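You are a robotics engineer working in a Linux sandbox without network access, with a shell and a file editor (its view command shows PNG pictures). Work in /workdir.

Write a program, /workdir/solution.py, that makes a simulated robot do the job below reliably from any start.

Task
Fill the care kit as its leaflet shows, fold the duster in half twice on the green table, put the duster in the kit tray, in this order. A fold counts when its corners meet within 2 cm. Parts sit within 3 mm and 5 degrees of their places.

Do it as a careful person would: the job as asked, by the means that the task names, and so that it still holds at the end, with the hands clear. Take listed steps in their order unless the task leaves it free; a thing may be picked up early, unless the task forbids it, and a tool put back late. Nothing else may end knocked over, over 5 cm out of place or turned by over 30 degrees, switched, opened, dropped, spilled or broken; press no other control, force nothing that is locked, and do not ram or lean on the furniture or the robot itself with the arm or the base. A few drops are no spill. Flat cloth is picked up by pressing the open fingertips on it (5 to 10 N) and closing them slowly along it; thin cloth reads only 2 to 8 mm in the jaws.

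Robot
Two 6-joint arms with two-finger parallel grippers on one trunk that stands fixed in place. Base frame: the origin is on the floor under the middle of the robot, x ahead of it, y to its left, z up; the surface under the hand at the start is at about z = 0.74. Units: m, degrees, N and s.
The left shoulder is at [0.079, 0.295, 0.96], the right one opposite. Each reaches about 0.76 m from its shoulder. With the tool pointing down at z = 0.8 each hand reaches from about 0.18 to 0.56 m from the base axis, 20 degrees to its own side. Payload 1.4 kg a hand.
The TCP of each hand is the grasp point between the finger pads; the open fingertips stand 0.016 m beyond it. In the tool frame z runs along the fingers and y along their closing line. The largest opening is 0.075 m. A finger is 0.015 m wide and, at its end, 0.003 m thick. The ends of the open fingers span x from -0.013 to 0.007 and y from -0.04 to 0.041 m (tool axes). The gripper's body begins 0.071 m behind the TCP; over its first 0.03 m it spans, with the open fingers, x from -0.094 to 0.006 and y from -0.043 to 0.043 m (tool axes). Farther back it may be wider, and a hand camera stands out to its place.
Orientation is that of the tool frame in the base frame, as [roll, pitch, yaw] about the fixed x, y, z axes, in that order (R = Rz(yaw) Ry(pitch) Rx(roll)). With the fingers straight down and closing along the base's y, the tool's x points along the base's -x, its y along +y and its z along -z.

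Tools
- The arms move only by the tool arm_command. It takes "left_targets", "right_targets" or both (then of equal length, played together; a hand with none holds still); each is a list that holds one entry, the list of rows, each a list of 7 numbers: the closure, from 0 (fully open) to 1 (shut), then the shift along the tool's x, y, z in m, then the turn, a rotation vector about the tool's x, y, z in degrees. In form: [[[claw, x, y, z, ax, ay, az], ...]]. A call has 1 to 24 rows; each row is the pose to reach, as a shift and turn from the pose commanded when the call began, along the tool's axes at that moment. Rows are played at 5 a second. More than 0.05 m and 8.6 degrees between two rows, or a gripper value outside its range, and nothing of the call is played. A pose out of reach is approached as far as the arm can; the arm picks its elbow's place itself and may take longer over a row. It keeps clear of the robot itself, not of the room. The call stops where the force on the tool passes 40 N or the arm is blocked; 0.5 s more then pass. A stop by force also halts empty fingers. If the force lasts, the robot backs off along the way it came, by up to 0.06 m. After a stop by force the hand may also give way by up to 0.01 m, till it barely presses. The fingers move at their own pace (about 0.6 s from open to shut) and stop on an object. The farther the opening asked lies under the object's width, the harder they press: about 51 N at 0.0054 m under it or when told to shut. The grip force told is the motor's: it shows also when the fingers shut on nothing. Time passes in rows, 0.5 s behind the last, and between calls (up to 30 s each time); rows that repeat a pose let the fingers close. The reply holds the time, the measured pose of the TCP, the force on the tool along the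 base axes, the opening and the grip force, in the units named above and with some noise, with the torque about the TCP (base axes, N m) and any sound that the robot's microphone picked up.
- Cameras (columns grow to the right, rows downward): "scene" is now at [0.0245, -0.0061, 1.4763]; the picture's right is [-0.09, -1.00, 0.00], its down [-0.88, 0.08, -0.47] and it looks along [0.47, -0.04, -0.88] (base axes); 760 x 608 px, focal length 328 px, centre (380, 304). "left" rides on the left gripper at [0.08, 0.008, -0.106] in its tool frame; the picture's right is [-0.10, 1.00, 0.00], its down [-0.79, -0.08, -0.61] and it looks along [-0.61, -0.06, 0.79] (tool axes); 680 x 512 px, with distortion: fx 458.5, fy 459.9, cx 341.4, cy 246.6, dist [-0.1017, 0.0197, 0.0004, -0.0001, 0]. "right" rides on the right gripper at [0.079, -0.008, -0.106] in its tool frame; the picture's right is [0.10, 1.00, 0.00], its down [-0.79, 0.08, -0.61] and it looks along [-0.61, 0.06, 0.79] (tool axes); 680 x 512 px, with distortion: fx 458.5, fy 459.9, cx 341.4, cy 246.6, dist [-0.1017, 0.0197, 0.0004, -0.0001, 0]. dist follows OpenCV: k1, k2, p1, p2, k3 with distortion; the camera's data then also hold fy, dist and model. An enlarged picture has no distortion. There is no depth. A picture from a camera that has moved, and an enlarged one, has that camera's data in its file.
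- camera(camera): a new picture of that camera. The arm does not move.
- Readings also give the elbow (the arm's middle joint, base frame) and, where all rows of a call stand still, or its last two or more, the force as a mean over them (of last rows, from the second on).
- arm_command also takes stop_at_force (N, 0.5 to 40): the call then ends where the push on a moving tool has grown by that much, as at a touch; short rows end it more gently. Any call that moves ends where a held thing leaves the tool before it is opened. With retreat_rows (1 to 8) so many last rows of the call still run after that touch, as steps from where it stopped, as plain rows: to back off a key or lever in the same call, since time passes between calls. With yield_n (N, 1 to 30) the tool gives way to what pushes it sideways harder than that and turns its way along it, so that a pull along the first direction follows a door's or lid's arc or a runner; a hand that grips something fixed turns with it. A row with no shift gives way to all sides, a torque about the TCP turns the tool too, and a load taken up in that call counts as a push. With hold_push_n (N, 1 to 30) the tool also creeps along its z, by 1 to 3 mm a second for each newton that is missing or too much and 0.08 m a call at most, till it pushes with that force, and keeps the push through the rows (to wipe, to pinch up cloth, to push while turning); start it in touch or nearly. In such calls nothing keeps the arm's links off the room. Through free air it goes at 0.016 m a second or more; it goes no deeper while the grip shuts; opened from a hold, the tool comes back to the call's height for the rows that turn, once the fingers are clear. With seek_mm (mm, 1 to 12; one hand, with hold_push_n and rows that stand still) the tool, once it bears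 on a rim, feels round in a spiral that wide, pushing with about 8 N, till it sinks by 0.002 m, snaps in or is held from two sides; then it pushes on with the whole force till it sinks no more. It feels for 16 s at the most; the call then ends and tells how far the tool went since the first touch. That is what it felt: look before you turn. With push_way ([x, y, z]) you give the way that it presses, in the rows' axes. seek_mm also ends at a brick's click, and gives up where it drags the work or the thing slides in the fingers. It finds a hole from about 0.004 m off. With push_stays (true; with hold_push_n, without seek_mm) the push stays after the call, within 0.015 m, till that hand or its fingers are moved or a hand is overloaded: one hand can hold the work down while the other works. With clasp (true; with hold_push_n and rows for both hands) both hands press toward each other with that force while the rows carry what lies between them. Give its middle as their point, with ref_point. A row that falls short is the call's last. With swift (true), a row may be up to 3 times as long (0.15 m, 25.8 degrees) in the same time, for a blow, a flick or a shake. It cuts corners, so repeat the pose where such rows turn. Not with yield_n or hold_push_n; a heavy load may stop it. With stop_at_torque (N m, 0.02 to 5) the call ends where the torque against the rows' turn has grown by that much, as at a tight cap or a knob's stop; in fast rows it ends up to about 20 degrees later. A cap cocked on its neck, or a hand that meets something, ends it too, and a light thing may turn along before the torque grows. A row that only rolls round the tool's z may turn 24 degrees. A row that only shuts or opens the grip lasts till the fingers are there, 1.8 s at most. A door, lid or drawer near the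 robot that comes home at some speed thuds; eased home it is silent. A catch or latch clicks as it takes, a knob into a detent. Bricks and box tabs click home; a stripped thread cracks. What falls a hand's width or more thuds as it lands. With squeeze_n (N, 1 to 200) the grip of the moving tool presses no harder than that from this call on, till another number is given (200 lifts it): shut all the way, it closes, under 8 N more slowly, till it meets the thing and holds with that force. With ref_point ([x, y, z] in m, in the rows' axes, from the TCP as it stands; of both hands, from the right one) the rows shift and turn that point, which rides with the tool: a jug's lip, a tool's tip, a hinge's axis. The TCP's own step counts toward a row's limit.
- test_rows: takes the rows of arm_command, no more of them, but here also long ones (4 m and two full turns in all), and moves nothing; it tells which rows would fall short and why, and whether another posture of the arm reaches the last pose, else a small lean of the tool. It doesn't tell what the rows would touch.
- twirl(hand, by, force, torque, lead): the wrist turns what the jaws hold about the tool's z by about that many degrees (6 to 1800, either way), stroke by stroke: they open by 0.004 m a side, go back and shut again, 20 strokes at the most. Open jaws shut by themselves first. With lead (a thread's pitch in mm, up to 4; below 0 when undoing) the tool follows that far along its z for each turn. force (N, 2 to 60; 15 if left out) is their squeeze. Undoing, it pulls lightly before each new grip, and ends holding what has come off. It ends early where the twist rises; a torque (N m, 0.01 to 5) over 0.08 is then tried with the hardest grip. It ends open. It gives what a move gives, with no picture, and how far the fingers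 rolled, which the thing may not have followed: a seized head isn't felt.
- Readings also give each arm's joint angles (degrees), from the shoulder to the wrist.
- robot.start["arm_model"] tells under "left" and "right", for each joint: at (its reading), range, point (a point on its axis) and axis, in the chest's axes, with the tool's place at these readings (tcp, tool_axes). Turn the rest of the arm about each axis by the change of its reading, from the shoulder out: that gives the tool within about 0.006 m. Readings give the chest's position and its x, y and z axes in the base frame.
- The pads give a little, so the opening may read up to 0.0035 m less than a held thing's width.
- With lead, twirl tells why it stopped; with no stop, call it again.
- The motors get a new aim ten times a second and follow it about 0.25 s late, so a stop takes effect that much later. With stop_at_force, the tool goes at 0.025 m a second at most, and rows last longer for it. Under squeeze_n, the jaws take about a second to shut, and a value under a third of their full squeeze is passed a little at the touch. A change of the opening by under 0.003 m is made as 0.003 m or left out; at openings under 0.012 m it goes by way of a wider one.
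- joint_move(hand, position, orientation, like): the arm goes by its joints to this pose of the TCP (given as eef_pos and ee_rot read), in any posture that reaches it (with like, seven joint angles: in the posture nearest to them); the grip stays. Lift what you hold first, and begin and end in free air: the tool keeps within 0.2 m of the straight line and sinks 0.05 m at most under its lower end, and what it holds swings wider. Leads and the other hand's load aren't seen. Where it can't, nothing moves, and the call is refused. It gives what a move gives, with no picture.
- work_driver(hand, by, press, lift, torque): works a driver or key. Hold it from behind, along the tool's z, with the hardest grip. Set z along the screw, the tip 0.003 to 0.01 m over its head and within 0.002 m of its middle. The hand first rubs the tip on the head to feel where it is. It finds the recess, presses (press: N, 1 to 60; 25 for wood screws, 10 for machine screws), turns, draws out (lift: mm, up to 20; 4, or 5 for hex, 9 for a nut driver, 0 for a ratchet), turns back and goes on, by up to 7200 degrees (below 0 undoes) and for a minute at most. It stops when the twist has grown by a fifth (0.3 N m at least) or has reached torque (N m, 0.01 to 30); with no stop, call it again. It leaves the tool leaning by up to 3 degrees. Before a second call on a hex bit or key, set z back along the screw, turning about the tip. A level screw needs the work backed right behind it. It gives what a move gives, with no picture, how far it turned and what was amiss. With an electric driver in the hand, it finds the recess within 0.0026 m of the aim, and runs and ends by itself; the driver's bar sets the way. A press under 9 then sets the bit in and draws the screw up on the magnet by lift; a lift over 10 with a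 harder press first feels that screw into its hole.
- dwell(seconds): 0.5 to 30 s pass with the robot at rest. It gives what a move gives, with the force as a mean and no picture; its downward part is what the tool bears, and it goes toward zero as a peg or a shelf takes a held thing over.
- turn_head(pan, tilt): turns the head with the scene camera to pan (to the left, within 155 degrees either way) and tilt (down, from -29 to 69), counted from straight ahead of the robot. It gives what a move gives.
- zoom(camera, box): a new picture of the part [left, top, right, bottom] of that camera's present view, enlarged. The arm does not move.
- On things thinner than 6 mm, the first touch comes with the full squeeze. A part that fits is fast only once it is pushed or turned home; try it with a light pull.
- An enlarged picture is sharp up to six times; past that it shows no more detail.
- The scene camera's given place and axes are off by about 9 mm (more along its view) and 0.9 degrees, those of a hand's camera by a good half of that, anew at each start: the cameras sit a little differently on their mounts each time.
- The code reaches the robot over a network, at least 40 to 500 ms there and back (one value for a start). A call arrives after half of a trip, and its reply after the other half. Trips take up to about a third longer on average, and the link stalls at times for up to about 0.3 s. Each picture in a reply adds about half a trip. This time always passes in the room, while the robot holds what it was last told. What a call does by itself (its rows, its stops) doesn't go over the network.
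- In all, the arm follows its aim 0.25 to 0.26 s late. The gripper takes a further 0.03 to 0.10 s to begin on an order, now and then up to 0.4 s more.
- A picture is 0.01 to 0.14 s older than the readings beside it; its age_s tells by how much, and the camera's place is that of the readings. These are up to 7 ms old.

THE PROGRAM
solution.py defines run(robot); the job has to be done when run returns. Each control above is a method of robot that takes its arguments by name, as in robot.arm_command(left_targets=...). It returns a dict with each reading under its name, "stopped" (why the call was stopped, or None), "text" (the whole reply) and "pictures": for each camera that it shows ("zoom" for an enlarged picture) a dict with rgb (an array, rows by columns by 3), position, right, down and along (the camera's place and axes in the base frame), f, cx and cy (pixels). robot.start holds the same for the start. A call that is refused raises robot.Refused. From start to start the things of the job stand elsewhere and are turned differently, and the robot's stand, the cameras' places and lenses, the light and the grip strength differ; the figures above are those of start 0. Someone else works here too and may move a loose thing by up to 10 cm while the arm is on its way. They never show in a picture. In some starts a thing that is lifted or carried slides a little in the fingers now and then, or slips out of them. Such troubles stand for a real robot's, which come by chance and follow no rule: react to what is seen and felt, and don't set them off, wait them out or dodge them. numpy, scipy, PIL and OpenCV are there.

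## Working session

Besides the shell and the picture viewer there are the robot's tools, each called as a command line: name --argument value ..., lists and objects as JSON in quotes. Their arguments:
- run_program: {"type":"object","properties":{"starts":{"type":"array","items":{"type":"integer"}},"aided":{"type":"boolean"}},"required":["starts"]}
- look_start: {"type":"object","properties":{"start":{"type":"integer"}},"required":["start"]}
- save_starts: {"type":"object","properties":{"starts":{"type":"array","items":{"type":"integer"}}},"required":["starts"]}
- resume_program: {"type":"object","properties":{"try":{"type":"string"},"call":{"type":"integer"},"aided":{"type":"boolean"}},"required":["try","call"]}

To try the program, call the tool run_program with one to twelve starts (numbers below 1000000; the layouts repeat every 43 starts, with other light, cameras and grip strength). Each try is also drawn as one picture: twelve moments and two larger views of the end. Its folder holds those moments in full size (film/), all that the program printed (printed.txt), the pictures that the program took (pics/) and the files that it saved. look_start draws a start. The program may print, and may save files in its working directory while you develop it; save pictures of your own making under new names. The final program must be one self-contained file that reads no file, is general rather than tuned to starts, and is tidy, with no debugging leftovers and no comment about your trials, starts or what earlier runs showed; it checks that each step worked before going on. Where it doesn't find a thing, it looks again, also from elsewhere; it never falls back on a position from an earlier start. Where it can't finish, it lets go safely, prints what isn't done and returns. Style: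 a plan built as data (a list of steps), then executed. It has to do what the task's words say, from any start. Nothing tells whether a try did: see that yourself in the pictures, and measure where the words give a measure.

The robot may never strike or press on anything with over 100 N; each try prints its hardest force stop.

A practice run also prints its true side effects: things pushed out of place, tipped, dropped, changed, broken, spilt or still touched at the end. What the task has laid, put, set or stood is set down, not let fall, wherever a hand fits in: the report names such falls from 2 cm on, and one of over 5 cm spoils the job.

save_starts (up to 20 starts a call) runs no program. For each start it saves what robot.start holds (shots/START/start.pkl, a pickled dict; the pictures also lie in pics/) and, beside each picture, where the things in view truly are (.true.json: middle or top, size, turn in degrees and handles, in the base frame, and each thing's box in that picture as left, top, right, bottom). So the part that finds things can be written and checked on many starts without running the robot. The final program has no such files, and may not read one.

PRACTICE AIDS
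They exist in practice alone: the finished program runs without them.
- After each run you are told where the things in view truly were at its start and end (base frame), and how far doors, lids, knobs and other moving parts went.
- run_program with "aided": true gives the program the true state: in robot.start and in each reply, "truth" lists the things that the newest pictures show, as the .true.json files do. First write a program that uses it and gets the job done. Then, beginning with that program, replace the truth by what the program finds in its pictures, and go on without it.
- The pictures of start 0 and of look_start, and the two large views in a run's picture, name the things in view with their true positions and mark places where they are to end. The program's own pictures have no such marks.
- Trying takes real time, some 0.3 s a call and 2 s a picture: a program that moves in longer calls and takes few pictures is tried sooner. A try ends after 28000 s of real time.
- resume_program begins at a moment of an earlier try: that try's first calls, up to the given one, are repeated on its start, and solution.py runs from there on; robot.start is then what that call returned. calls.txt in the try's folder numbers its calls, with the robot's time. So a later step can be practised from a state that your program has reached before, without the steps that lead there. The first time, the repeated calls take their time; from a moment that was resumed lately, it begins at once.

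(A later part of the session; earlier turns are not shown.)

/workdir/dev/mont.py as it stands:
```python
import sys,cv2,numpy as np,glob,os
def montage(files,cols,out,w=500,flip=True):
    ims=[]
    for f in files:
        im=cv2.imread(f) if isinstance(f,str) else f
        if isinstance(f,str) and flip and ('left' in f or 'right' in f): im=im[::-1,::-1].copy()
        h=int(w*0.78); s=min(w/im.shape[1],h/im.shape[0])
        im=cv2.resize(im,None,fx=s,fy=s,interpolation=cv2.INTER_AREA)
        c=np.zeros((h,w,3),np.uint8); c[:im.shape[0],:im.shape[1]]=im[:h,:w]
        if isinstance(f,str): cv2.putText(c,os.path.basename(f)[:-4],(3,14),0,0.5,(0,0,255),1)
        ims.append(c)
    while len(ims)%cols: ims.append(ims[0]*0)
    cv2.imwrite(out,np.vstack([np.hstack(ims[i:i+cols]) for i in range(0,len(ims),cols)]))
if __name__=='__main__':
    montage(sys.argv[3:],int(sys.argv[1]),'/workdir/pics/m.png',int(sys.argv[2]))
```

```bash
cd /workdir && cat src/h_kit.py; cat mk.sh v.sh k.sh; cat dev/lib.py dev/rep.py dev/pick.py
```

```text
# ---------------------------------------------------------------- filling the kit

STAND_FRONT, STAND_TOP = 0.165, 0.84
PAD = np.array([-0.004, 0.0, 0.002])
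SQUEEZE, PLAY_AT_PART = 40, 0.007

Grasp = namedtuple("Grasp", "turn lean tips")


def fingers(opening):
    return np.vstack([finger_points(opening, side) for side in (-1, 1)])


def clearance(cell, points, but=None):
    """How far points keep from the robot's stand, the leaflet, the tray's walls and the parts."""
    x, y, z = points.T
    gaps = [np.maximum(x - STAND_FRONT, z - STAND_TOP),
            np.maximum(cell.table[0] + 0.08 + (z - TABLE_Z) / 4 - x, y - cell.leaflet - 0.005),
            gap_to_box(level_pose(cell.tray).inward(points), (*-TRAY_SIZE / 2, 0.0), (BLOCK_FRONT + WALL, TRAY_SIZE[1] / 2, WALL_TOP))]
    for part, pose in cell.parts.items():
        if part is not but:
            tops = [low for _, low, _ in part.drums[1:]] + [part.drums[-1][2]]
            gaps += [gap_to_drum(pose.inward(points), radius, top) for (radius, _, _), top in zip(part.drums, tops)]
    return min(gap.min() for gap in gaps)


def grasp_pose(arm, where, part, grasp):
    """The tool's pose for a part. One that lies on its side is taken near its top."""
    spot = where.at if stands(where) else where.outward([part.drums[0][0], 0.0, min(0.038, part.drums[0][2] - 0.005)])
    pose = placing(PAD, spot, attitude(arm.heading_to(spot) + grasp.turn, grasp.lean))
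    return pose.shifted(UP * (spot[2] + grasp.tips - pose.outward(fingers(0.0))[:, 2].min()))


def room_for(arm, pose):
    """What a pose leaves of the arm's reach and of the hand's height over the table."""
    return min(arm.leeway(pose) - 0.006, pose.outward(HAND)[:, 2].min() - TABLE_Z)


def best_grasp(cell, arm, where, part, opening, grasps):
    """The grasp that leaves the most room for the hand and its arm, and of equal ones the plainest, or None."""
    def worth(grasp):
        pose = grasp_pose(arm, where, part, grasp)
        room = min(room_for(arm, pose), 0.012)
        if room > 0:
            room = min(room, clearance(cell, pose.outward(shape), part))
        return room - 0.00002 * (abs(grasp.lean - 10) + abs(grasp.turn)) - 0.0003 * (grasp.tips != part.tips[0])

    shape = np.vstack([HAND, fingers(opening)])
    grasp = max(grasps, key=worth)
    print('  grasp', arm.name, part.name, grasp, mm(worth(grasp))) #D
    return grasp if worth(grasp) > -0.003 else None


def upright_grasps(part, least_lean=0):
    return [Grasp(turn, lean, tips) for turn in range(-70, 71, 10) for lean in range(least_lean, 60, 3) for tips in part.tips]


def fallen_grasps(arm, where, part, leans, ends):
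    along = bearing(where.axes[:, 2]) - arm.heading_to(where.at)
    return [Grasp((along + end + 180) % 360 - 180, lean, max(0.002, part.drums[0][0] - 0.009)) for lean in leans for end in ends]


def opening_for(part, play):
    return min(WIDEST, 2 * (part.drums[0][0] + play))


def clear_rise(cell, start, end, shape, least=0.015, margin=0.01):
    """By how much a straight way has to be raised for a shape that rides with the tool to pass everything."""
    shares = np.linspace(0, 1, 2 + int(norm(end.at - start.at) / 0.015))
    points = np.vstack([start.toward(end, share).outward(shape) for share in shares])
    return next((rise for rise in np.arange(least, 0.14, 0.005) if clearance(cell, points + UP * rise) > margin), 0.14)


def go(cell, arm, poses, step=0.03, **options):
    if not cell.move({arm: poses}, step, **options):
        raise Trouble(f"the {arm.name} hand was stopped: {cell.stopped}")


def confirm_part(cell, arm, part):
    """Measures with a hand's camera where a part is. Returns whether it was seen."""
    view, known = cell.sight(arm)[0], cell.parts[part]
    free = cell.unhidden(view, arm.free_of_hand(view), part)
    pose = find_part(view, part, spots_round(known.at, 0.012, 0.012, 0.001), free, [known.axes])
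    cell.parts[part] = pose or known
    print('  confirm', pose and (mm(pose.at - known.at), truth_of(cell, part, pose.at))) #D
    return pose is not None


def holds(arm, part):
    return -0.006 < arm.width - 2 * part.drums[0][0] < 0.003


def pick_up(cell, arm, part, grasp):
    """Takes a part from where it is. Returns the load: the part and its pose in the tool frame."""
    if grasp is None:
        raise Trouble(f"the {arm.name} hand has no room at the {part.name}")
    pose = grasp_pose(arm, cell.parts[part], part, grasp)
    cell.grip([arm], WIDEST)
    cell.travel(arm, pose.shifted(-pose.axes[:, 2] * 0.12).raised_to(TRAVEL_Z))
    confirm_part(cell, arm, part)
    pose = grasp_pose(arm, cell.parts[part], part, grasp)
    back = pose.shifted(flat(-pose.axes[:, 2]) * 0.035)
    rise = UP * clear_rise(cell, back, pose, np.vstack([HAND, fingers(WIDEST)]), 0.03)
    go(cell, arm, [back.raised_to(arm.pose.at[2]), back.shifted(rise)])
    if not confirm_part(cell, arm, part):
        raise Trouble(f"the {part.name} is no longer where it was")
    pose, arm.opening = grasp_pose(arm, cell.parts[part], part, grasp), opening_for(part, PLAY_AT_PART)
    go(cell, arm, [arm.drawn_in(pose.shifted(rise))] * 2, 0.02)
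    go(cell, arm, [pose.shifted(UP * 0.008)], 0.012)
    cell.settle({arm: pose}, 0.0015, 2)
    cell.grip([arm], 0.0, squeeze_n=SQUEEZE)
    print('  gripped', mm(arm.pose.at - pose.at), mm(arm.width), arm.squeeze, cell.stopped) #D
    if not holds(arm, part):
        raise Trouble(f"the {part.name} is not in the {arm.name} hand")
    at, axes = cell.parts.pop(part)
    held = arm.pose.own(Pose(at, about_z(bearing(np.cross(pose.axes[:, 1], UP))) if axes[2, 2] > 0.7 else axes))
    cell.loads[arm] = SimpleNamespace(part=part, held=held._replace(at=held.at * (1, 0, 1)))
    return cell.loads[arm]


def holding(arm, load, foot, turn=0, rest=UPRIGHT):
    """The tool's pose that has a held part at rest with its foot at a place."""
    return placing(load.held.at, foot, about_z(arm.heading_to(foot) + turn) @ rest @ load.held.axes.T)


def carry(cell, arm, load, end, margin=0.01):
    """Brings a held part over a pose, low, and round other things rather than over them."""
    def rise_by(via):
        return max(clear_rise(cell, a, b, shape, margin=margin) for a, b in ((start, via), (via, end)))

    shape = np.vstack([HAND, fingers(arm.width), part_points(load.part, load.held)])
    start = arm.pose.shifted(UP * min(0.0, BLOCK_TOP - arm.pose.outward(load.held.at)[2]))
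    via, across = start.toward(end, 0.5), unit(np.cross(UP, end.at - start.at))
    if rise_by(via) > 0.032:
        via = min((arm.drawn_in(start.toward(end, share).shifted(across * aside))
                   for aside in (0.0, 0.05, -0.05, 0.1, -0.1) for share in (0.5, 0.2, 0.0)), key=rise_by)
    rise = UP * rise_by(via)
    go(cell, arm, [start.shifted(UP * 0.015).raised_to(arm.pose.at[2]), arm.drawn_in(start.shifted(rise))], 0.012)
    go(cell, arm, [arm.drawn_in(pose.shifted(rise)) for pose in (start.toward(via, 0.5), via, via.toward(end, 0.5), end)], 0.025)
    print('  carried', mm(rise[2]), mm(arm.width)) #D


def measure_hold(cell, arm, load, edges=None, shown=None):
    """Looks how a part lies in the hand. Returns how far its foot is from where the readings put it, or None."""
    def moved(x):
        return load.held.shifted(load.held.axes @ x[:3]).turned_about(PAD, turned(load.held.axes @ np.r_[x[3:], 0.0]))

    def model(x):
        return outline(shown or load.part, (seen or arm.pose).carrying(moved(x)), view.eye)

    def worth(x):
        pixels, normals = view.normals(*model(x))
        return edge_worth(view, view.smooth, pixels[None], normals, 3.0, free).mean() - 4 * abs(x[2]) - abs(x[4]) / 4

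    view, seen = cell.sight(arm, edges, part_points(load.part, arm.pose.carrying(load.held)))
    if not holds(arm, load.part):
        raise Trouble(f"the {load.part.name} has slipped out of the {arm.name} hand")
    free = arm.free_of_hand(view)
    x = max((np.array([0.0, aside, slid, 0.0, swung]) for aside in (-0.001, 0.0, 0.001)
             for slid in np.arange(-0.016, 0.0061, 0.001) for swung in np.arange(-6, 7) * 0.07), key=worth)
    print('  rough', mm(x[:3]), np.degrees(x[4]).round(), round(worth(x), 2)) #D
    x, share = fit_model(view, model, x * (1, 0, 1, 1, 1), [0.0015, 0.001, 0.002, 0.006, 0.02], (7, 5, 3), free)
    print('  hold', mm(x[:3]), np.degrees(x[3:]).round(1), round(share, 2)) #D
    if share > 0.55:
        load.held = moved(x)
    print('  foot', truth_of(cell, load.part, (seen or arm.pose).outward(load.held.at))) #D
    return seen and seen.outward(load.held.at) - arm.pose.outward(load.held.at)


def bring_foot(cell, arm, load, foot, step=0.01, **options):
    """Brings a held part's foot to a place, and rights the part if it leans."""
    pose = arm.pose
    lean = np.cross(pose.axes @ load.held.axes[:, 2], UP)
    axes = turned(lean) @ pose.axes if 0.07 < norm(lean) < 0.6 else pose.axes
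    if not cell.move({arm: [placing(load.held.at, foot, axes)]}, step, **options) and not holds(arm, load.part):
        raise Trouble(f"the {load.part.name} has slipped out of the {arm.name} hand")


def let_go_of(cell, arm, load, play):
    cell.parts[load.part] = arm.pose.carrying(load.held)
    cell.loads.pop(arm)
    cell.grip([arm], opening_for(load.part, play), squeeze_n=200)
    start = arm.pose
    rise = UP * clear_rise(cell, start, start, np.vstack([HAND, fingers(WIDEST)]), 0.04)
    go(cell, arm, [start.shifted(UP * 0.025), arm.drawn_in(start.shifted(rise))], 0.012)


def set_on_duster(cell, arm, load):
    """Stands a held part on the duster, where both hands reach it. If the hold forbids that, lays it so that it can be raised."""
    rim = cell.rim[0]
    spots = sorted(spots_round(at_height(rim.mean(0), DUSTER_Z), 0.13, 0.13, 0.01), key=lambda at: norm(at[:2] - (0.38, 0.0)))
    spots = [at for at in spots if cv2.pointPolygonTest(rim[:, :2].astype(np.float32), tuple(at[:2]), True) > 0.05
             and clearance(cell, at[None]) > 0.07]
    rests = [(0, UPRIGHT, 0.0)] + [(turn, ON_ITS_SIDE, load.part.drums[0][0]) for turn in (90, -90)]
    choices = ((at + UP * height, turn, rest) for turn, rest, height in rests for at in spots)
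    choice = next((choice for choice in choices if room_for(arm, holding(arm, load, *choice)) > 0.008), None)
    if choice is None:
        raise Trouble(f"there is no free spot on the duster for the {load.part.name}")
    end = holding(arm, load, *choice)
    if not stands(arm.pose.carrying(load.held)):
        halfway = Pose(arm.pose.at + UP * 0.025, attitude(bearing(np.cross(arm.pose.axes[:, 1], UP)), 5))
        go(cell, arm, [arm.pose.shifted(UP * 0.025), arm.drawn_in(halfway)], 0.012)
    carry(cell, arm, load, end)
    measure_hold(cell, arm, load)
    bring_foot(cell, arm, load, choice[0] + UP * 0.007)
    bring_foot(cell, arm, load, choice[0] - UP * 0.002, 0.003, stop_at_force=6)
    print('  stood', mm(arm.pose.outward(load.held.at) - choice[0]), cell.stopped) #D
    let_go_of(cell, arm, load, 0.008)
    cell.parts[load.part] = Pose(at_height(cell.parts[load.part].at, choice[0][2]), choice[2])


def raise_fallen(cell, part):
    """Takes a part that lies on its side, if possible with the hand leaning so far back that it can stand it up."""
    where = cell.parts[part]
    for leans, ends in (([-40], [0]), (range(0, 46, 5), [0, 180])):
        for arm in cell.arms:
            grasp = best_grasp(cell, arm, where, part, opening_for(part, PLAY_AT_PART), fallen_grasps(arm, where, part, leans, ends))
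            if grasp is not None:
                return set_on_duster(cell, arm, pick_up(cell, arm, part, grasp))
    raise Trouble(f"no hand has room at the fallen {part.name}")


def hand_over(cell, part):
    """The left hand brings a part to where the right one reaches it."""
    arm = cell.left
    grasp = best_grasp(cell, arm, cell.parts[part], part, opening_for(part, PLAY_AT_PART), upright_grasps(part))
    set_on_duster(cell, arm, pick_up(cell, arm, part, grasp))
    cell.park(arm)


def sink(cell, arm, load, rim):
    """Lowers a held part into the hole with this rim. Returns whether it went in."""
    def depth():
        return (rim - slack - arm.pose.outward(load.held.at))[2]

    def look(shown=None):
        found = measure_hold(cell, arm, load, tray_edges(cell.tray), shown)
        if found is None and slack is None:
            raise Trouble("the kit tray is no longer where it was")
        return slack if found is None else found

    slack = None
    slack = look()
    carry(cell, arm, load, placing(load.held.at, rim - slack, arm.pose.axes), 0.006)
    bring_foot(cell, arm, load, rim - slack + UP * 0.009, stop_at_force=15)
    for feel in (False, False, True, True):
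        for above in (0.004, 0.003):
            slack = look()
            bring_foot(cell, arm, load, rim - slack + UP * above)
        rim = rim + WRONG #D
        for above in (0.0025, 0.002, 0.0015):
            print('  over', mm(arm.pose.outward(load.held.at) + slack - rim)) #D
            if norm(flat(arm.pose.outward(load.held.at) + slack - rim)) > 0.0007:
                bring_foot(cell, arm, load, rim - slack + UP * above)
        bring_foot(cell, arm, load, rim - slack - UP * HOLE_DEPTH, 0.003, stop_at_force=7)
        print('  down', mm(arm.pose.outward(load.held.at) + slack - rim), arm.force, cell.stopped) #D
        if feel and depth() < HOLE_DEPTH / 2:
            cell.grip([arm], 0.0, 3, hold_push_n=4, seek_mm=6, push_way=(arm.reading.axes.T @ -UP).tolist())
            print('  seek', mm(arm.pose.outward(load.held.at) + slack - rim), arm.force, cell.stopped) #D
            slack = look(sunk(load.part))
            if depth() > HOLE_DEPTH / 3:
                bring_foot(cell, arm, load, rim - slack - UP * (HOLE_DEPTH - 0.001), 0.003, stop_at_force=10)
        rim = rim - WRONG #D
        if depth() > HOLE_DEPTH / 2:
            return True
        bring_foot(cell, arm, load, rim - slack + UP * 0.007)
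    return False


def insert(cell, part):
    """The right hand takes a part and sets it into its hole."""
    arm, where, hole = cell.right, cell.parts[part], standing(hole_floor(cell.tray, part))
    least = next((lean for lean in range(0, 45, 3)
                  if arm.reaches(grasp_pose(arm, where, part, Grasp(0, lean, part.tips[0])), 0.015)), 45)
    at_hole = best_grasp(cell, arm, hole, part, opening_for(part, 0.003), upright_grasps(part, least))
    if at_hole is None:
        raise Trouble(f"the right hand has no room at the hole for the {part.name}")
    alike = [at_hole._replace(turn=turn) for turn in range(-70, 71, 10)]
    load = pick_up(cell, arm, part, best_grasp(cell, arm, where, part, opening_for(part, PLAY_AT_PART), alike))
    rim = hole.at + UP * HOLE_DEPTH
    carry(cell, arm, load, holding(arm, load, rim, at_hole.turn).shifted(level_pose(cell.tray).axes[:, 0] * -0.06))
    if not sink(cell, arm, load, rim):
        raise Trouble(f"the {part.name} did not go into its hole")
    let_go_of(cell, arm, load, 0.003)


def seat_part(cell, part):
    """Looks where a part is and moves it on, until it is seen in its hole."""
    for _ in range(7):
        try:
            empty_hands(cell)
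            cell.survey_kit(part)
            if part in cell.seated:
                return
            if not stands(cell.parts[part]):
                raise_fallen(cell, part)
                continue
            if not cell.right.reaches(grasp_pose(cell.right, cell.parts[part], part, Grasp(0, 20, part.tips[0])), 0.015):
                hand_over(cell, part)
            insert(cell, part)
        except Trouble as trouble:
            print(f"Trying again: {trouble}.")
    raise Trouble(f"the {part.name} is not in its hole")


def empty_hands(cell):
    """Sets what a hand still holds on the duster, and raises both hands."""
    for arm in cell.arms:
        load = cell.loads.get(arm)
        if load and holds(arm, load.part):
            set_on_duster(cell, arm, load)
        cell.loads.pop(arm, None)
        if arm.pose.at[2] < TRAVEL_Z - 0.01:
            cell.grip([arm], min(WIDEST, arm.width + 0.008), squeeze_n=200, limp=True)
            cell.move({arm: [arm.pose.shifted(UP * 0.025), arm.drawn_in(arm.pose.raised_to(TRAVEL_Z))]}, 0.015, limp=True)
#!/bin/sh
cd /workdir; cat src/*.py dev/devx.py "$@" > solution.py; python3 -m py_compile solution.py
#!/bin/sh
# v.sh run from-pattern drop-pattern
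for d in /workdir/runs/$1_start*; do echo "== ${d##*start}"; sed -n "/$2/,\$p" $d/log.txt | grep -v "^real\|^DUMP${3:+\\|$3}" | cut -c1-200; grep -h "out of reach\|stopped in" $d/replies.txt | grep -v "left the tool" | cut -c1-130 | head -3; done; date
#!/bin/sh
for d in /workdir/runs/$1_start*; do echo "== ${d##*start}"; grep  'PART\|^  down\|^  seek\|Trying\|TOPP\|Error\|Trouble\|^real\|FAILED\|carried' $d/log.txt | cut -c1-130 | awk '/^PART/{printf "\n%s:", $2; next} {sub(/stopped in.*force on the tool changed.*/,"STOP"); sub(/\] \[.*\]/,"]"); sub(/carried /,"^"); printf " |%s", $0}' | sed 's/  */ /g' | cut -c1-${2:-420}; echo; done; date
import glob, json, pickle, sys, os, time
for f in sorted(glob.glob('/workdir/src/*.py')): exec(compile(open(f).read(),f,'exec'))
np.set_printoptions(precision=4,suppress=True,linewidth=170)
sys.path.insert(0,'/workdir/dev')
from mont import montage
def load(f,cast=(0,0)):
    p=json.load(open(f[:-4]+'.json')); p['rgb']=cv2.imread(f)[:,:,::-1].copy(); return View(p,cast)
def rundir(s,run): return f'/workdir/runs/{run}_start{s}/'
def files(s,run): return sorted(glob.glob(rundir(s,run)+'pics/*.png'))[3:]
def truth0(s):
    return json.load(open(f'/workdir/shots/{s%43}/pics/000_scene.true.json'))['things']
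def draw(view,P=None,col=(255,0,0),im=None,px=None):
    if im is None: im=np.ascontiguousarray(view.rgb[:,:,::-1].astype(np.uint8))
    for u in (view.project(P) if px is None else px):
        if abs(u).max()<5000: cv2.circle(im,tuple(np.round(u).astype(int)),1,col,-1)
    return im
SURV=[(s,'010') for s in [1,2,5,11,13,16,20,27,31,36,39,42]]+[(s,'011') for s in [3,7,14,22,25,37]]

def scene_views(s,run,n=5):
    F=files(s,run)[:n]; cast=colour_cast(load(F[0])); return [load(f,cast) for f in F]
def gray(m): return cv2.cvtColor((m*255).astype(np.uint8),8)
exec(open('/workdir/dev/lib.py').read())
import ast
def mm(v): return (np.asarray(v)*1e3).round(1).tolist()
def entries(s,run):
    d=rundir(s,run); F=files(s,run); last=None
    for blk in re.split(r'^#\d+ ',open(d+'replies.txt').read(),flags=re.M)[1:]:
        name=blk.split()[0]
        if name in('camera','zoom'):
            if not F: return
            yield re.search(r"'camera': '(\w+)'",blk)[1],F.pop(0),last
        else:
            last={k:ast.literal_eval(v) for k,v in re.findall(r'^((?:left|right)_(?:eef_pos|ee_rot|ft_force|gripper_width|grasp_force)): (.*)$',blk,flags=re.M)}
def offline_cell(s,last):
    S=pickle.load(open(f'/workdir/dev/cal/{s}.pkl','rb')); c=Cell(type('R',(),dict(start=last))); c.__dict__.update(S['rest']); c.head=object.__new__(View); c.head.__dict__.update(S['head'])
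    for a,(b,d,o) in zip(c.arms,S['arms']): a.bias,a.doubt,a.opening=b,d,o
    return c
import sys,re,os
# pick.py RUN "starts" tags...  -> montage of the head zooms logged with these tags (+N: Nth picture after)
run,starts=sys.argv[1],sys.argv[2].split(); out=[]
for s in starts:
    d=f'/workdir/runs/{run}_start{s}'; idx=dict(l.split()[:2] for l in open(d+'/tags.txt')) if os.path.exists(d+'/tags.txt') else {}
    P=sorted(f for f in os.listdir(d+'/pics') if f.endswith('.png'))
    for t in sys.argv[4:]:
        m=re.match(r'(.*?)([+-]\d+)?$',t); n=idx.get(m[1])
        if n is None: out.append(f'{d}/pics/000_scene.png'); continue
        k=int(n)+2; out.append(f'{d}/pics/'+P[min(len(P)-1,k+int(m[2] or 0))])
os.system(f'python3 /workdir/dev/mont.py {len(sys.argv)-4} {sys.argv[3]} '+' '.join(out))
```

```bash
cd /workdir; ./v.sh 066 GAPS
```

```text
== 0
GAPS [-4,-8] [0,-4]
spun GAPS [3,-6] [3,0] angle -3 at [458,91]
   room [51.3, 25.3]
   pinch [('[11,-7,0]', 3.2, 38), ('[9,8,-2]', 4.7, 8)]
  half 56.3 off 76.4 held [[0,14,0],[0,9,3]] far [[183,-7,1],[186,-6,2]]
   opened vs tip [[15,18,17],[55,11,1],[58,12,2],[16,12,16]] z 12 [43.5, 44.5]
   regrip vs tip [[1,18,20],[51,11,1],[54,11,2],[2,12,18]] z 8 [2.0, 1.8]
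   bent vs tip [[7,17,20],[116,11,1],[119,10,2],[7,11,18]] z 9 [2.0, 1.8]
   raised vs tip [[2,19,122],[160,9,1],[163,10,2],[3,14,120]] z 109 [2.0, 1.8]
   relaid vs tip [[4,17,22],[14,17,1],[17,17,2],[4,11,19]] z 10 [2.0, 1.8]
  FOLD2 S 9.4 [[1,5,7],[3,0,1],[6,1,2],[4,-4,5]] top 28
  twisted top 28 S 61.8 flat 61.5 [[0,0,0],[58,11,-8],[60,13,-7],[61,9,-6]]
   pinch [('[1,5,-3]', 2.5, 51)]
  nipped top 23 S 56.3 flat 56.0 [[0,0,0],[52,7,-8],[54,6,-8],[56,3,-5]]
  lifted top 90 S 55.8 flat 55.7 [[0,0,0],[51,-3,-5],[53,-5,-5],[55,-8,-2]]
  across top 84 S 50.1 flat 49.8 [[0,0,0],[45,5,-14],[48,-3,-7],[49,-8,-5]]
  laid top 35 S 47.6 flat 47.4 [[0,0,0],[42,5,-7],[46,-2,-7],[47,-5,-5]]
  tray top 30 S 47.6 flat 47.4 [[0,0,0],[42,5,-7],[45,-2,-7],[47,-5,-5]]
  at [[-28,99,9]]
== 10
GAPS [-2,-8] [0,-3]
spun GAPS [3,-3] [5,2] angle -3 at [481,127]
   room [51.3, 25.6]
   pinch [('[11,-6,-1]', 7.4, 30), ('[11,9,-1]', 3.7, 38)]
  half 55.9 off 74.9 held [[5,18,-3],[-5,12,15]] far [[166,11,1],[169,13,2]]
   opened vs tip [[-2,19,21],[23,30,1],[28,32,2],[13,16,17]] z 11 [43.7, 43.7]
   regrip vs tip [[0,19,21],[23,29,1],[27,32,2],[1,16,20]] z 8 [1.9, 1.9]
   bent vs tip [[1,19,30],[88,27,1],[92,27,1],[1,17,29]] z 16 [1.9, 1.9]
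   raised vs tip [[1,20,121],[130,26,1],[134,27,2],[1,17,120]] z 108 [1.9, 1.9]
   relaid vs tip [[4,18,21],[16,18,1],[20,18,2],[5,15,19]] z 8 [1.9, 1.9]
  FOLD2 S 14.9 [[-2,2,15],[1,0,1],[5,0,2],[0,0,9]] top 27
  twisted top 27 S 16.2 flat 8.1 [[0,0,0],[4,-1,-14],[8,-1,-14],[3,-2,-6]]
   pinch [('[0,5,-2]', 3.0, 7)]
  nipped top 36 S 16.9 flat 9.4 [[0,0,0],[1,9,-14],[5,8,-14],[0,6,-4]]
  lifted top 106 S 12.8 flat 8.0 [[0,0,0],[0,8,-10],[3,7,-10],[-1,6,-5]]
  across top 103 S 18.2 flat 15.2 [[0,0,0],[-6,14,-10],[0,8,-10],[-3,6,-5]]
  laid top 53 S 22.1 flat 19.7 [[0,0,0],[-8,18,-10],[1,11,-10],[-3,8,-4]]
  tray top 41 S 19.3 flat 16.6 [[0,0,0],[-7,15,-10],[2,8,-10],[-2,5,-5]]
  at [[75,36,11]]
== 14
GAPS [-2,-13] [-10,-13]
spun GAPS [8,-7] [15,-10] angle -6 at [519,123]
   room [51.3, 25.7]
   pinch [('[7,-4,-2]', 10.0, 46), ('[11,9,-2]', 3.2, 35)]
  half 57.3 off 74.3 held [[-59,-58,-40],[-6,4,17]] far [[172,-11,1],[185,-20,2]]
   opened vs tip [[-41,-7,11],[29,5,1],[42,-2,2],[8,10,15]] z 12 [43.7, 43.7]
   regrip vs tip [[-22,-3,21],[29,5,1],[41,-3,2],[2,8,20]] z 8 [1.5, 1.9]
   bent vs tip [[11,-5,10],[94,6,1],[106,-2,2],[7,5,23]] z 11 [1.5, 1.9]
   raised vs tip [[-30,-61,30],[141,6,1],[153,-3,2],[2,8,119]] z 107 [1.5, 1.9]
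   relaid vs tip [[-68,-14,9],[23,-31,1],[34,-41,1],[2,6,23]] z 11 [1.5, 1.9]
  FOLD2 S 108.5 [[-87,6,5],[8,-6,1],[19,-16,2],[0,31,4]] top 29
  twisted top 24 S 67.7 flat 66.2 [[0,0,0],[47,22,-14],[59,30,-14],[8,21,-14]]
   pinch [('[0,3,-4]', 10.0, 48)]
  nipped top 35 S 66.5 flat 65.0 [[0,0,0],[45,25,-14],[56,33,-14],[6,21,-14]]
  lifted top 73 S 73.0 flat 71.8 [[0,0,0],[44,36,-13],[56,45,-13],[9,30,-12]]
  across top 72 S 68.6 flat 62.6 [[0,0,0],[46,22,26],[59,21,28],[15,19,17]]
  laid top 46 S 74.4 flat 73.6 [[0,0,0],[47,43,-12],[59,44,-11],[15,32,-12]]
  tray top 29 S 73.8 flat 73.0 [[0,0,0],[47,42,-12],[59,43,-11],[15,31,-12]]
  at [[-98,32,13]]
== 28
GAPS [-2,-10] [1,-2]
spun GAPS [7,-4] [5,2] angle -4 at [466,72]
   room [51.3, 25.3]
   pinch [('[9,-8,0]', 2.2, 17), ('[10,8,-1]', 2.9, 60)]
  half 55.9 off 77.3 held [[-49,-83,-80],[1,3,0]] far [[183,-11,1],[183,-6,1]]
   opened vs tip [[-36,1,52],[45,9,1],[47,14,1],[-6,9,17]] z 12 [44.0, 44.2]
   regrip vs tip [[-7,26,6],[42,9,1],[44,13,1],[1,7,21]] z 5 [1.4, 1.9]
   bent vs tip [[-5,25,11],[121,3,1],[123,8,1],[8,6,24]] z 10 [1.4, 1.9]
   raised vs tip [[-54,-25,46],[152,3,1],[154,8,1],[2,8,125]] z 108 [1.4, 1.9]
   relaid vs tip [[-17,26,20],[18,-12,1],[26,-7,2],[5,6,21]] z 8 [1.4, 1.9]
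  FOLD2 S 56.7 [[-32,35,15],[2,-2,1],[11,1,2],[-1,28,7]] top 22
  twisted top 23 S 54.0 flat 53.3 [[0,0,0],[33,-39,-10],[41,-34,-9],[30,-8,-4]]
   pinch [('[1,-2,-2]', 3.4, 10)]
  nipped top 25 S 26.9 flat 26.0 [[0,0,0],[15,-13,-9],[24,-9,-8],[14,13,-2]]
  lifted top 65 S 25.0 flat 24.0 [[0,0,0],[8,-11,-6],[17,-8,-6],[8,13,1]]
  across top 63 S 15.6 flat 9.2 [[0,0,0],[-4,2,-2],[5,1,-3],[2,9,10]]
  laid top 28 S 16.0 flat 16.0 [[0,0,0],[-4,4,-6],[5,2,-6],[1,16,0]]
  tray top 24 S 16.0 flat 16.0 [[0,0,0],[-4,4,-6],[5,3,-6],[1,16,0]]
  at [[68,54,7]]
== 29
GAPS [-3,-8] [-2,-6]
spun GAPS [3,-5] [7,-1] angle -4 at [531,87]
   room [51.3, 25.7]
   pinch [('[3,-3,-2]', 2.6, 52), ('[4,5,-2]', 8.1, 45)]
  half 59.4 off 76.6 held [[1,14,1],[0,7,4]] far [[183,-1,1],[186,1,2]]
   opened vs tip [[-3,17,20],[42,15,1],[45,19,2],[15,7,20]] z 12 [44.5, 44.5]
   regrip vs tip [[1,15,21],[41,14,1],[43,17,2],[1,6,17]] z 9 [1.6, 1.8]
   bent vs tip [[4,14,24],[106,15,1],[109,17,2],[3,4,21]] z 12 [1.6, 1.8]
   raised vs tip [[1,16,118],[150,15,1],[152,17,2],[2,7,114]] z 106 [1.6, 1.8]
   relaid vs tip [[0,14,22],[15,10,1],[18,12,2],[1,4,18]] z 10 [1.6, 1.8]
  FOLD2 S 13.9 [[-4,7,12],[0,-1,1],[2,1,2],[-1,-3,9]] top 27
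  twisted top 26 S 18.4 flat 15.5 [[0,0,0],[13,7,-11],[11,10,-10],[15,4,-3]]
   pinch [('[-4,2,-2]', 2.6, 56)]
  nipped top 27 S 23.5 flat 20.8 [[0,0,0],[14,14,-12],[12,17,-11],[14,5,-5]]
  lifted top 106 S 21.6 flat 18.6 [[0,0,0],[15,11,-11],[13,13,-10],[15,2,-3]]
  across top 100 S 16.6 flat 16.6 [[0,0,0],[15,7,-1],[13,7,0],[14,1,-3]]
  laid top 37 S 22.0 flat 18.4 [[0,0,0],[14,12,-12],[12,11,-11],[14,2,-7]]
  tray top 33 S 22.0 flat 19.1 [[0,0,0],[14,13,-11],[13,12,-10],[14,3,-6]]
  at [[-76,60,12]]
== 8
GAPS [-3,-8] [1,-3]
spun GAPS [4,-4] [5,1] angle -5 at [458,72]
   room [51.3, 25.3]
   pinch [('[8,-7,1]', 3.0, 58), ('[9,7,-1]', 2.7, 58)]
  half 56.6 off 77.3 held [[1,13,-1],[0,8,2]] far [[183,-7,1],[186,-4,2]]
   opened vs tip [[16,17,18],[56,11,1],[59,13,2],[16,12,17]] z 13 [49.5, 49.8]
   regrip vs tip [[1,19,20],[53,12,1],[56,13,2],[2,13,18]] z 7 [1.8, 1.8]
   bent vs tip [[7,16,26],[118,7,1],[121,6,2],[6,10,23]] z 12 [1.8, 1.8]
   raised vs tip [[1,19,123],[167,7,1],[170,6,2],[1,13,120]] z 108 [1.8, 1.8]
   relaid vs tip [[2,17,21],[14,17,1],[17,16,2],[2,10,18]] z 8 [1.8, 1.8]
  FOLD2 S 7.9 [[0,3,8],[-2,1,1],[1,1,2],[0,-4,7]] top 24
  twisted top 23 S 97.3 flat 97.3 [[0,0,0],[93,11,-7],[96,12,-6],[97,7,-2]]
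   pinch [('[1,4,-2]', 2.1, 29)]
  nipped top 32 S 80.0 flat 80.0 [[0,0,0],[74,11,-3],[77,10,-3],[80,2,2]]
  lifted top 86 S 80.3 flat 80.1 [[0,0,0],[75,5,0],[77,4,0],[80,-4,5]]
  across top 84 S 77.3 flat 77.2 [[0,0,0],[65,19,-21],[70,14,-5],[77,-5,5]]
  laid top 44 S 75.2 flat 75.2 [[0,0,0],[63,23,-6],[68,17,-6],[75,5,-2]]
  tray top 35 S 75.1 flat 75.1 [[0,0,0],[63,21,-7],[68,15,-6],[75,3,-2]]
  at [[-57,79,8]]
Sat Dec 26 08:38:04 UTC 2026
```

```bash
cd /workdir && python3 dev/pick.py 066 "0 10 14 28" 400 openedh regriph benth raisedh relaidh && ls runs/066_start0/pics | wc -l
```

```text
72
```

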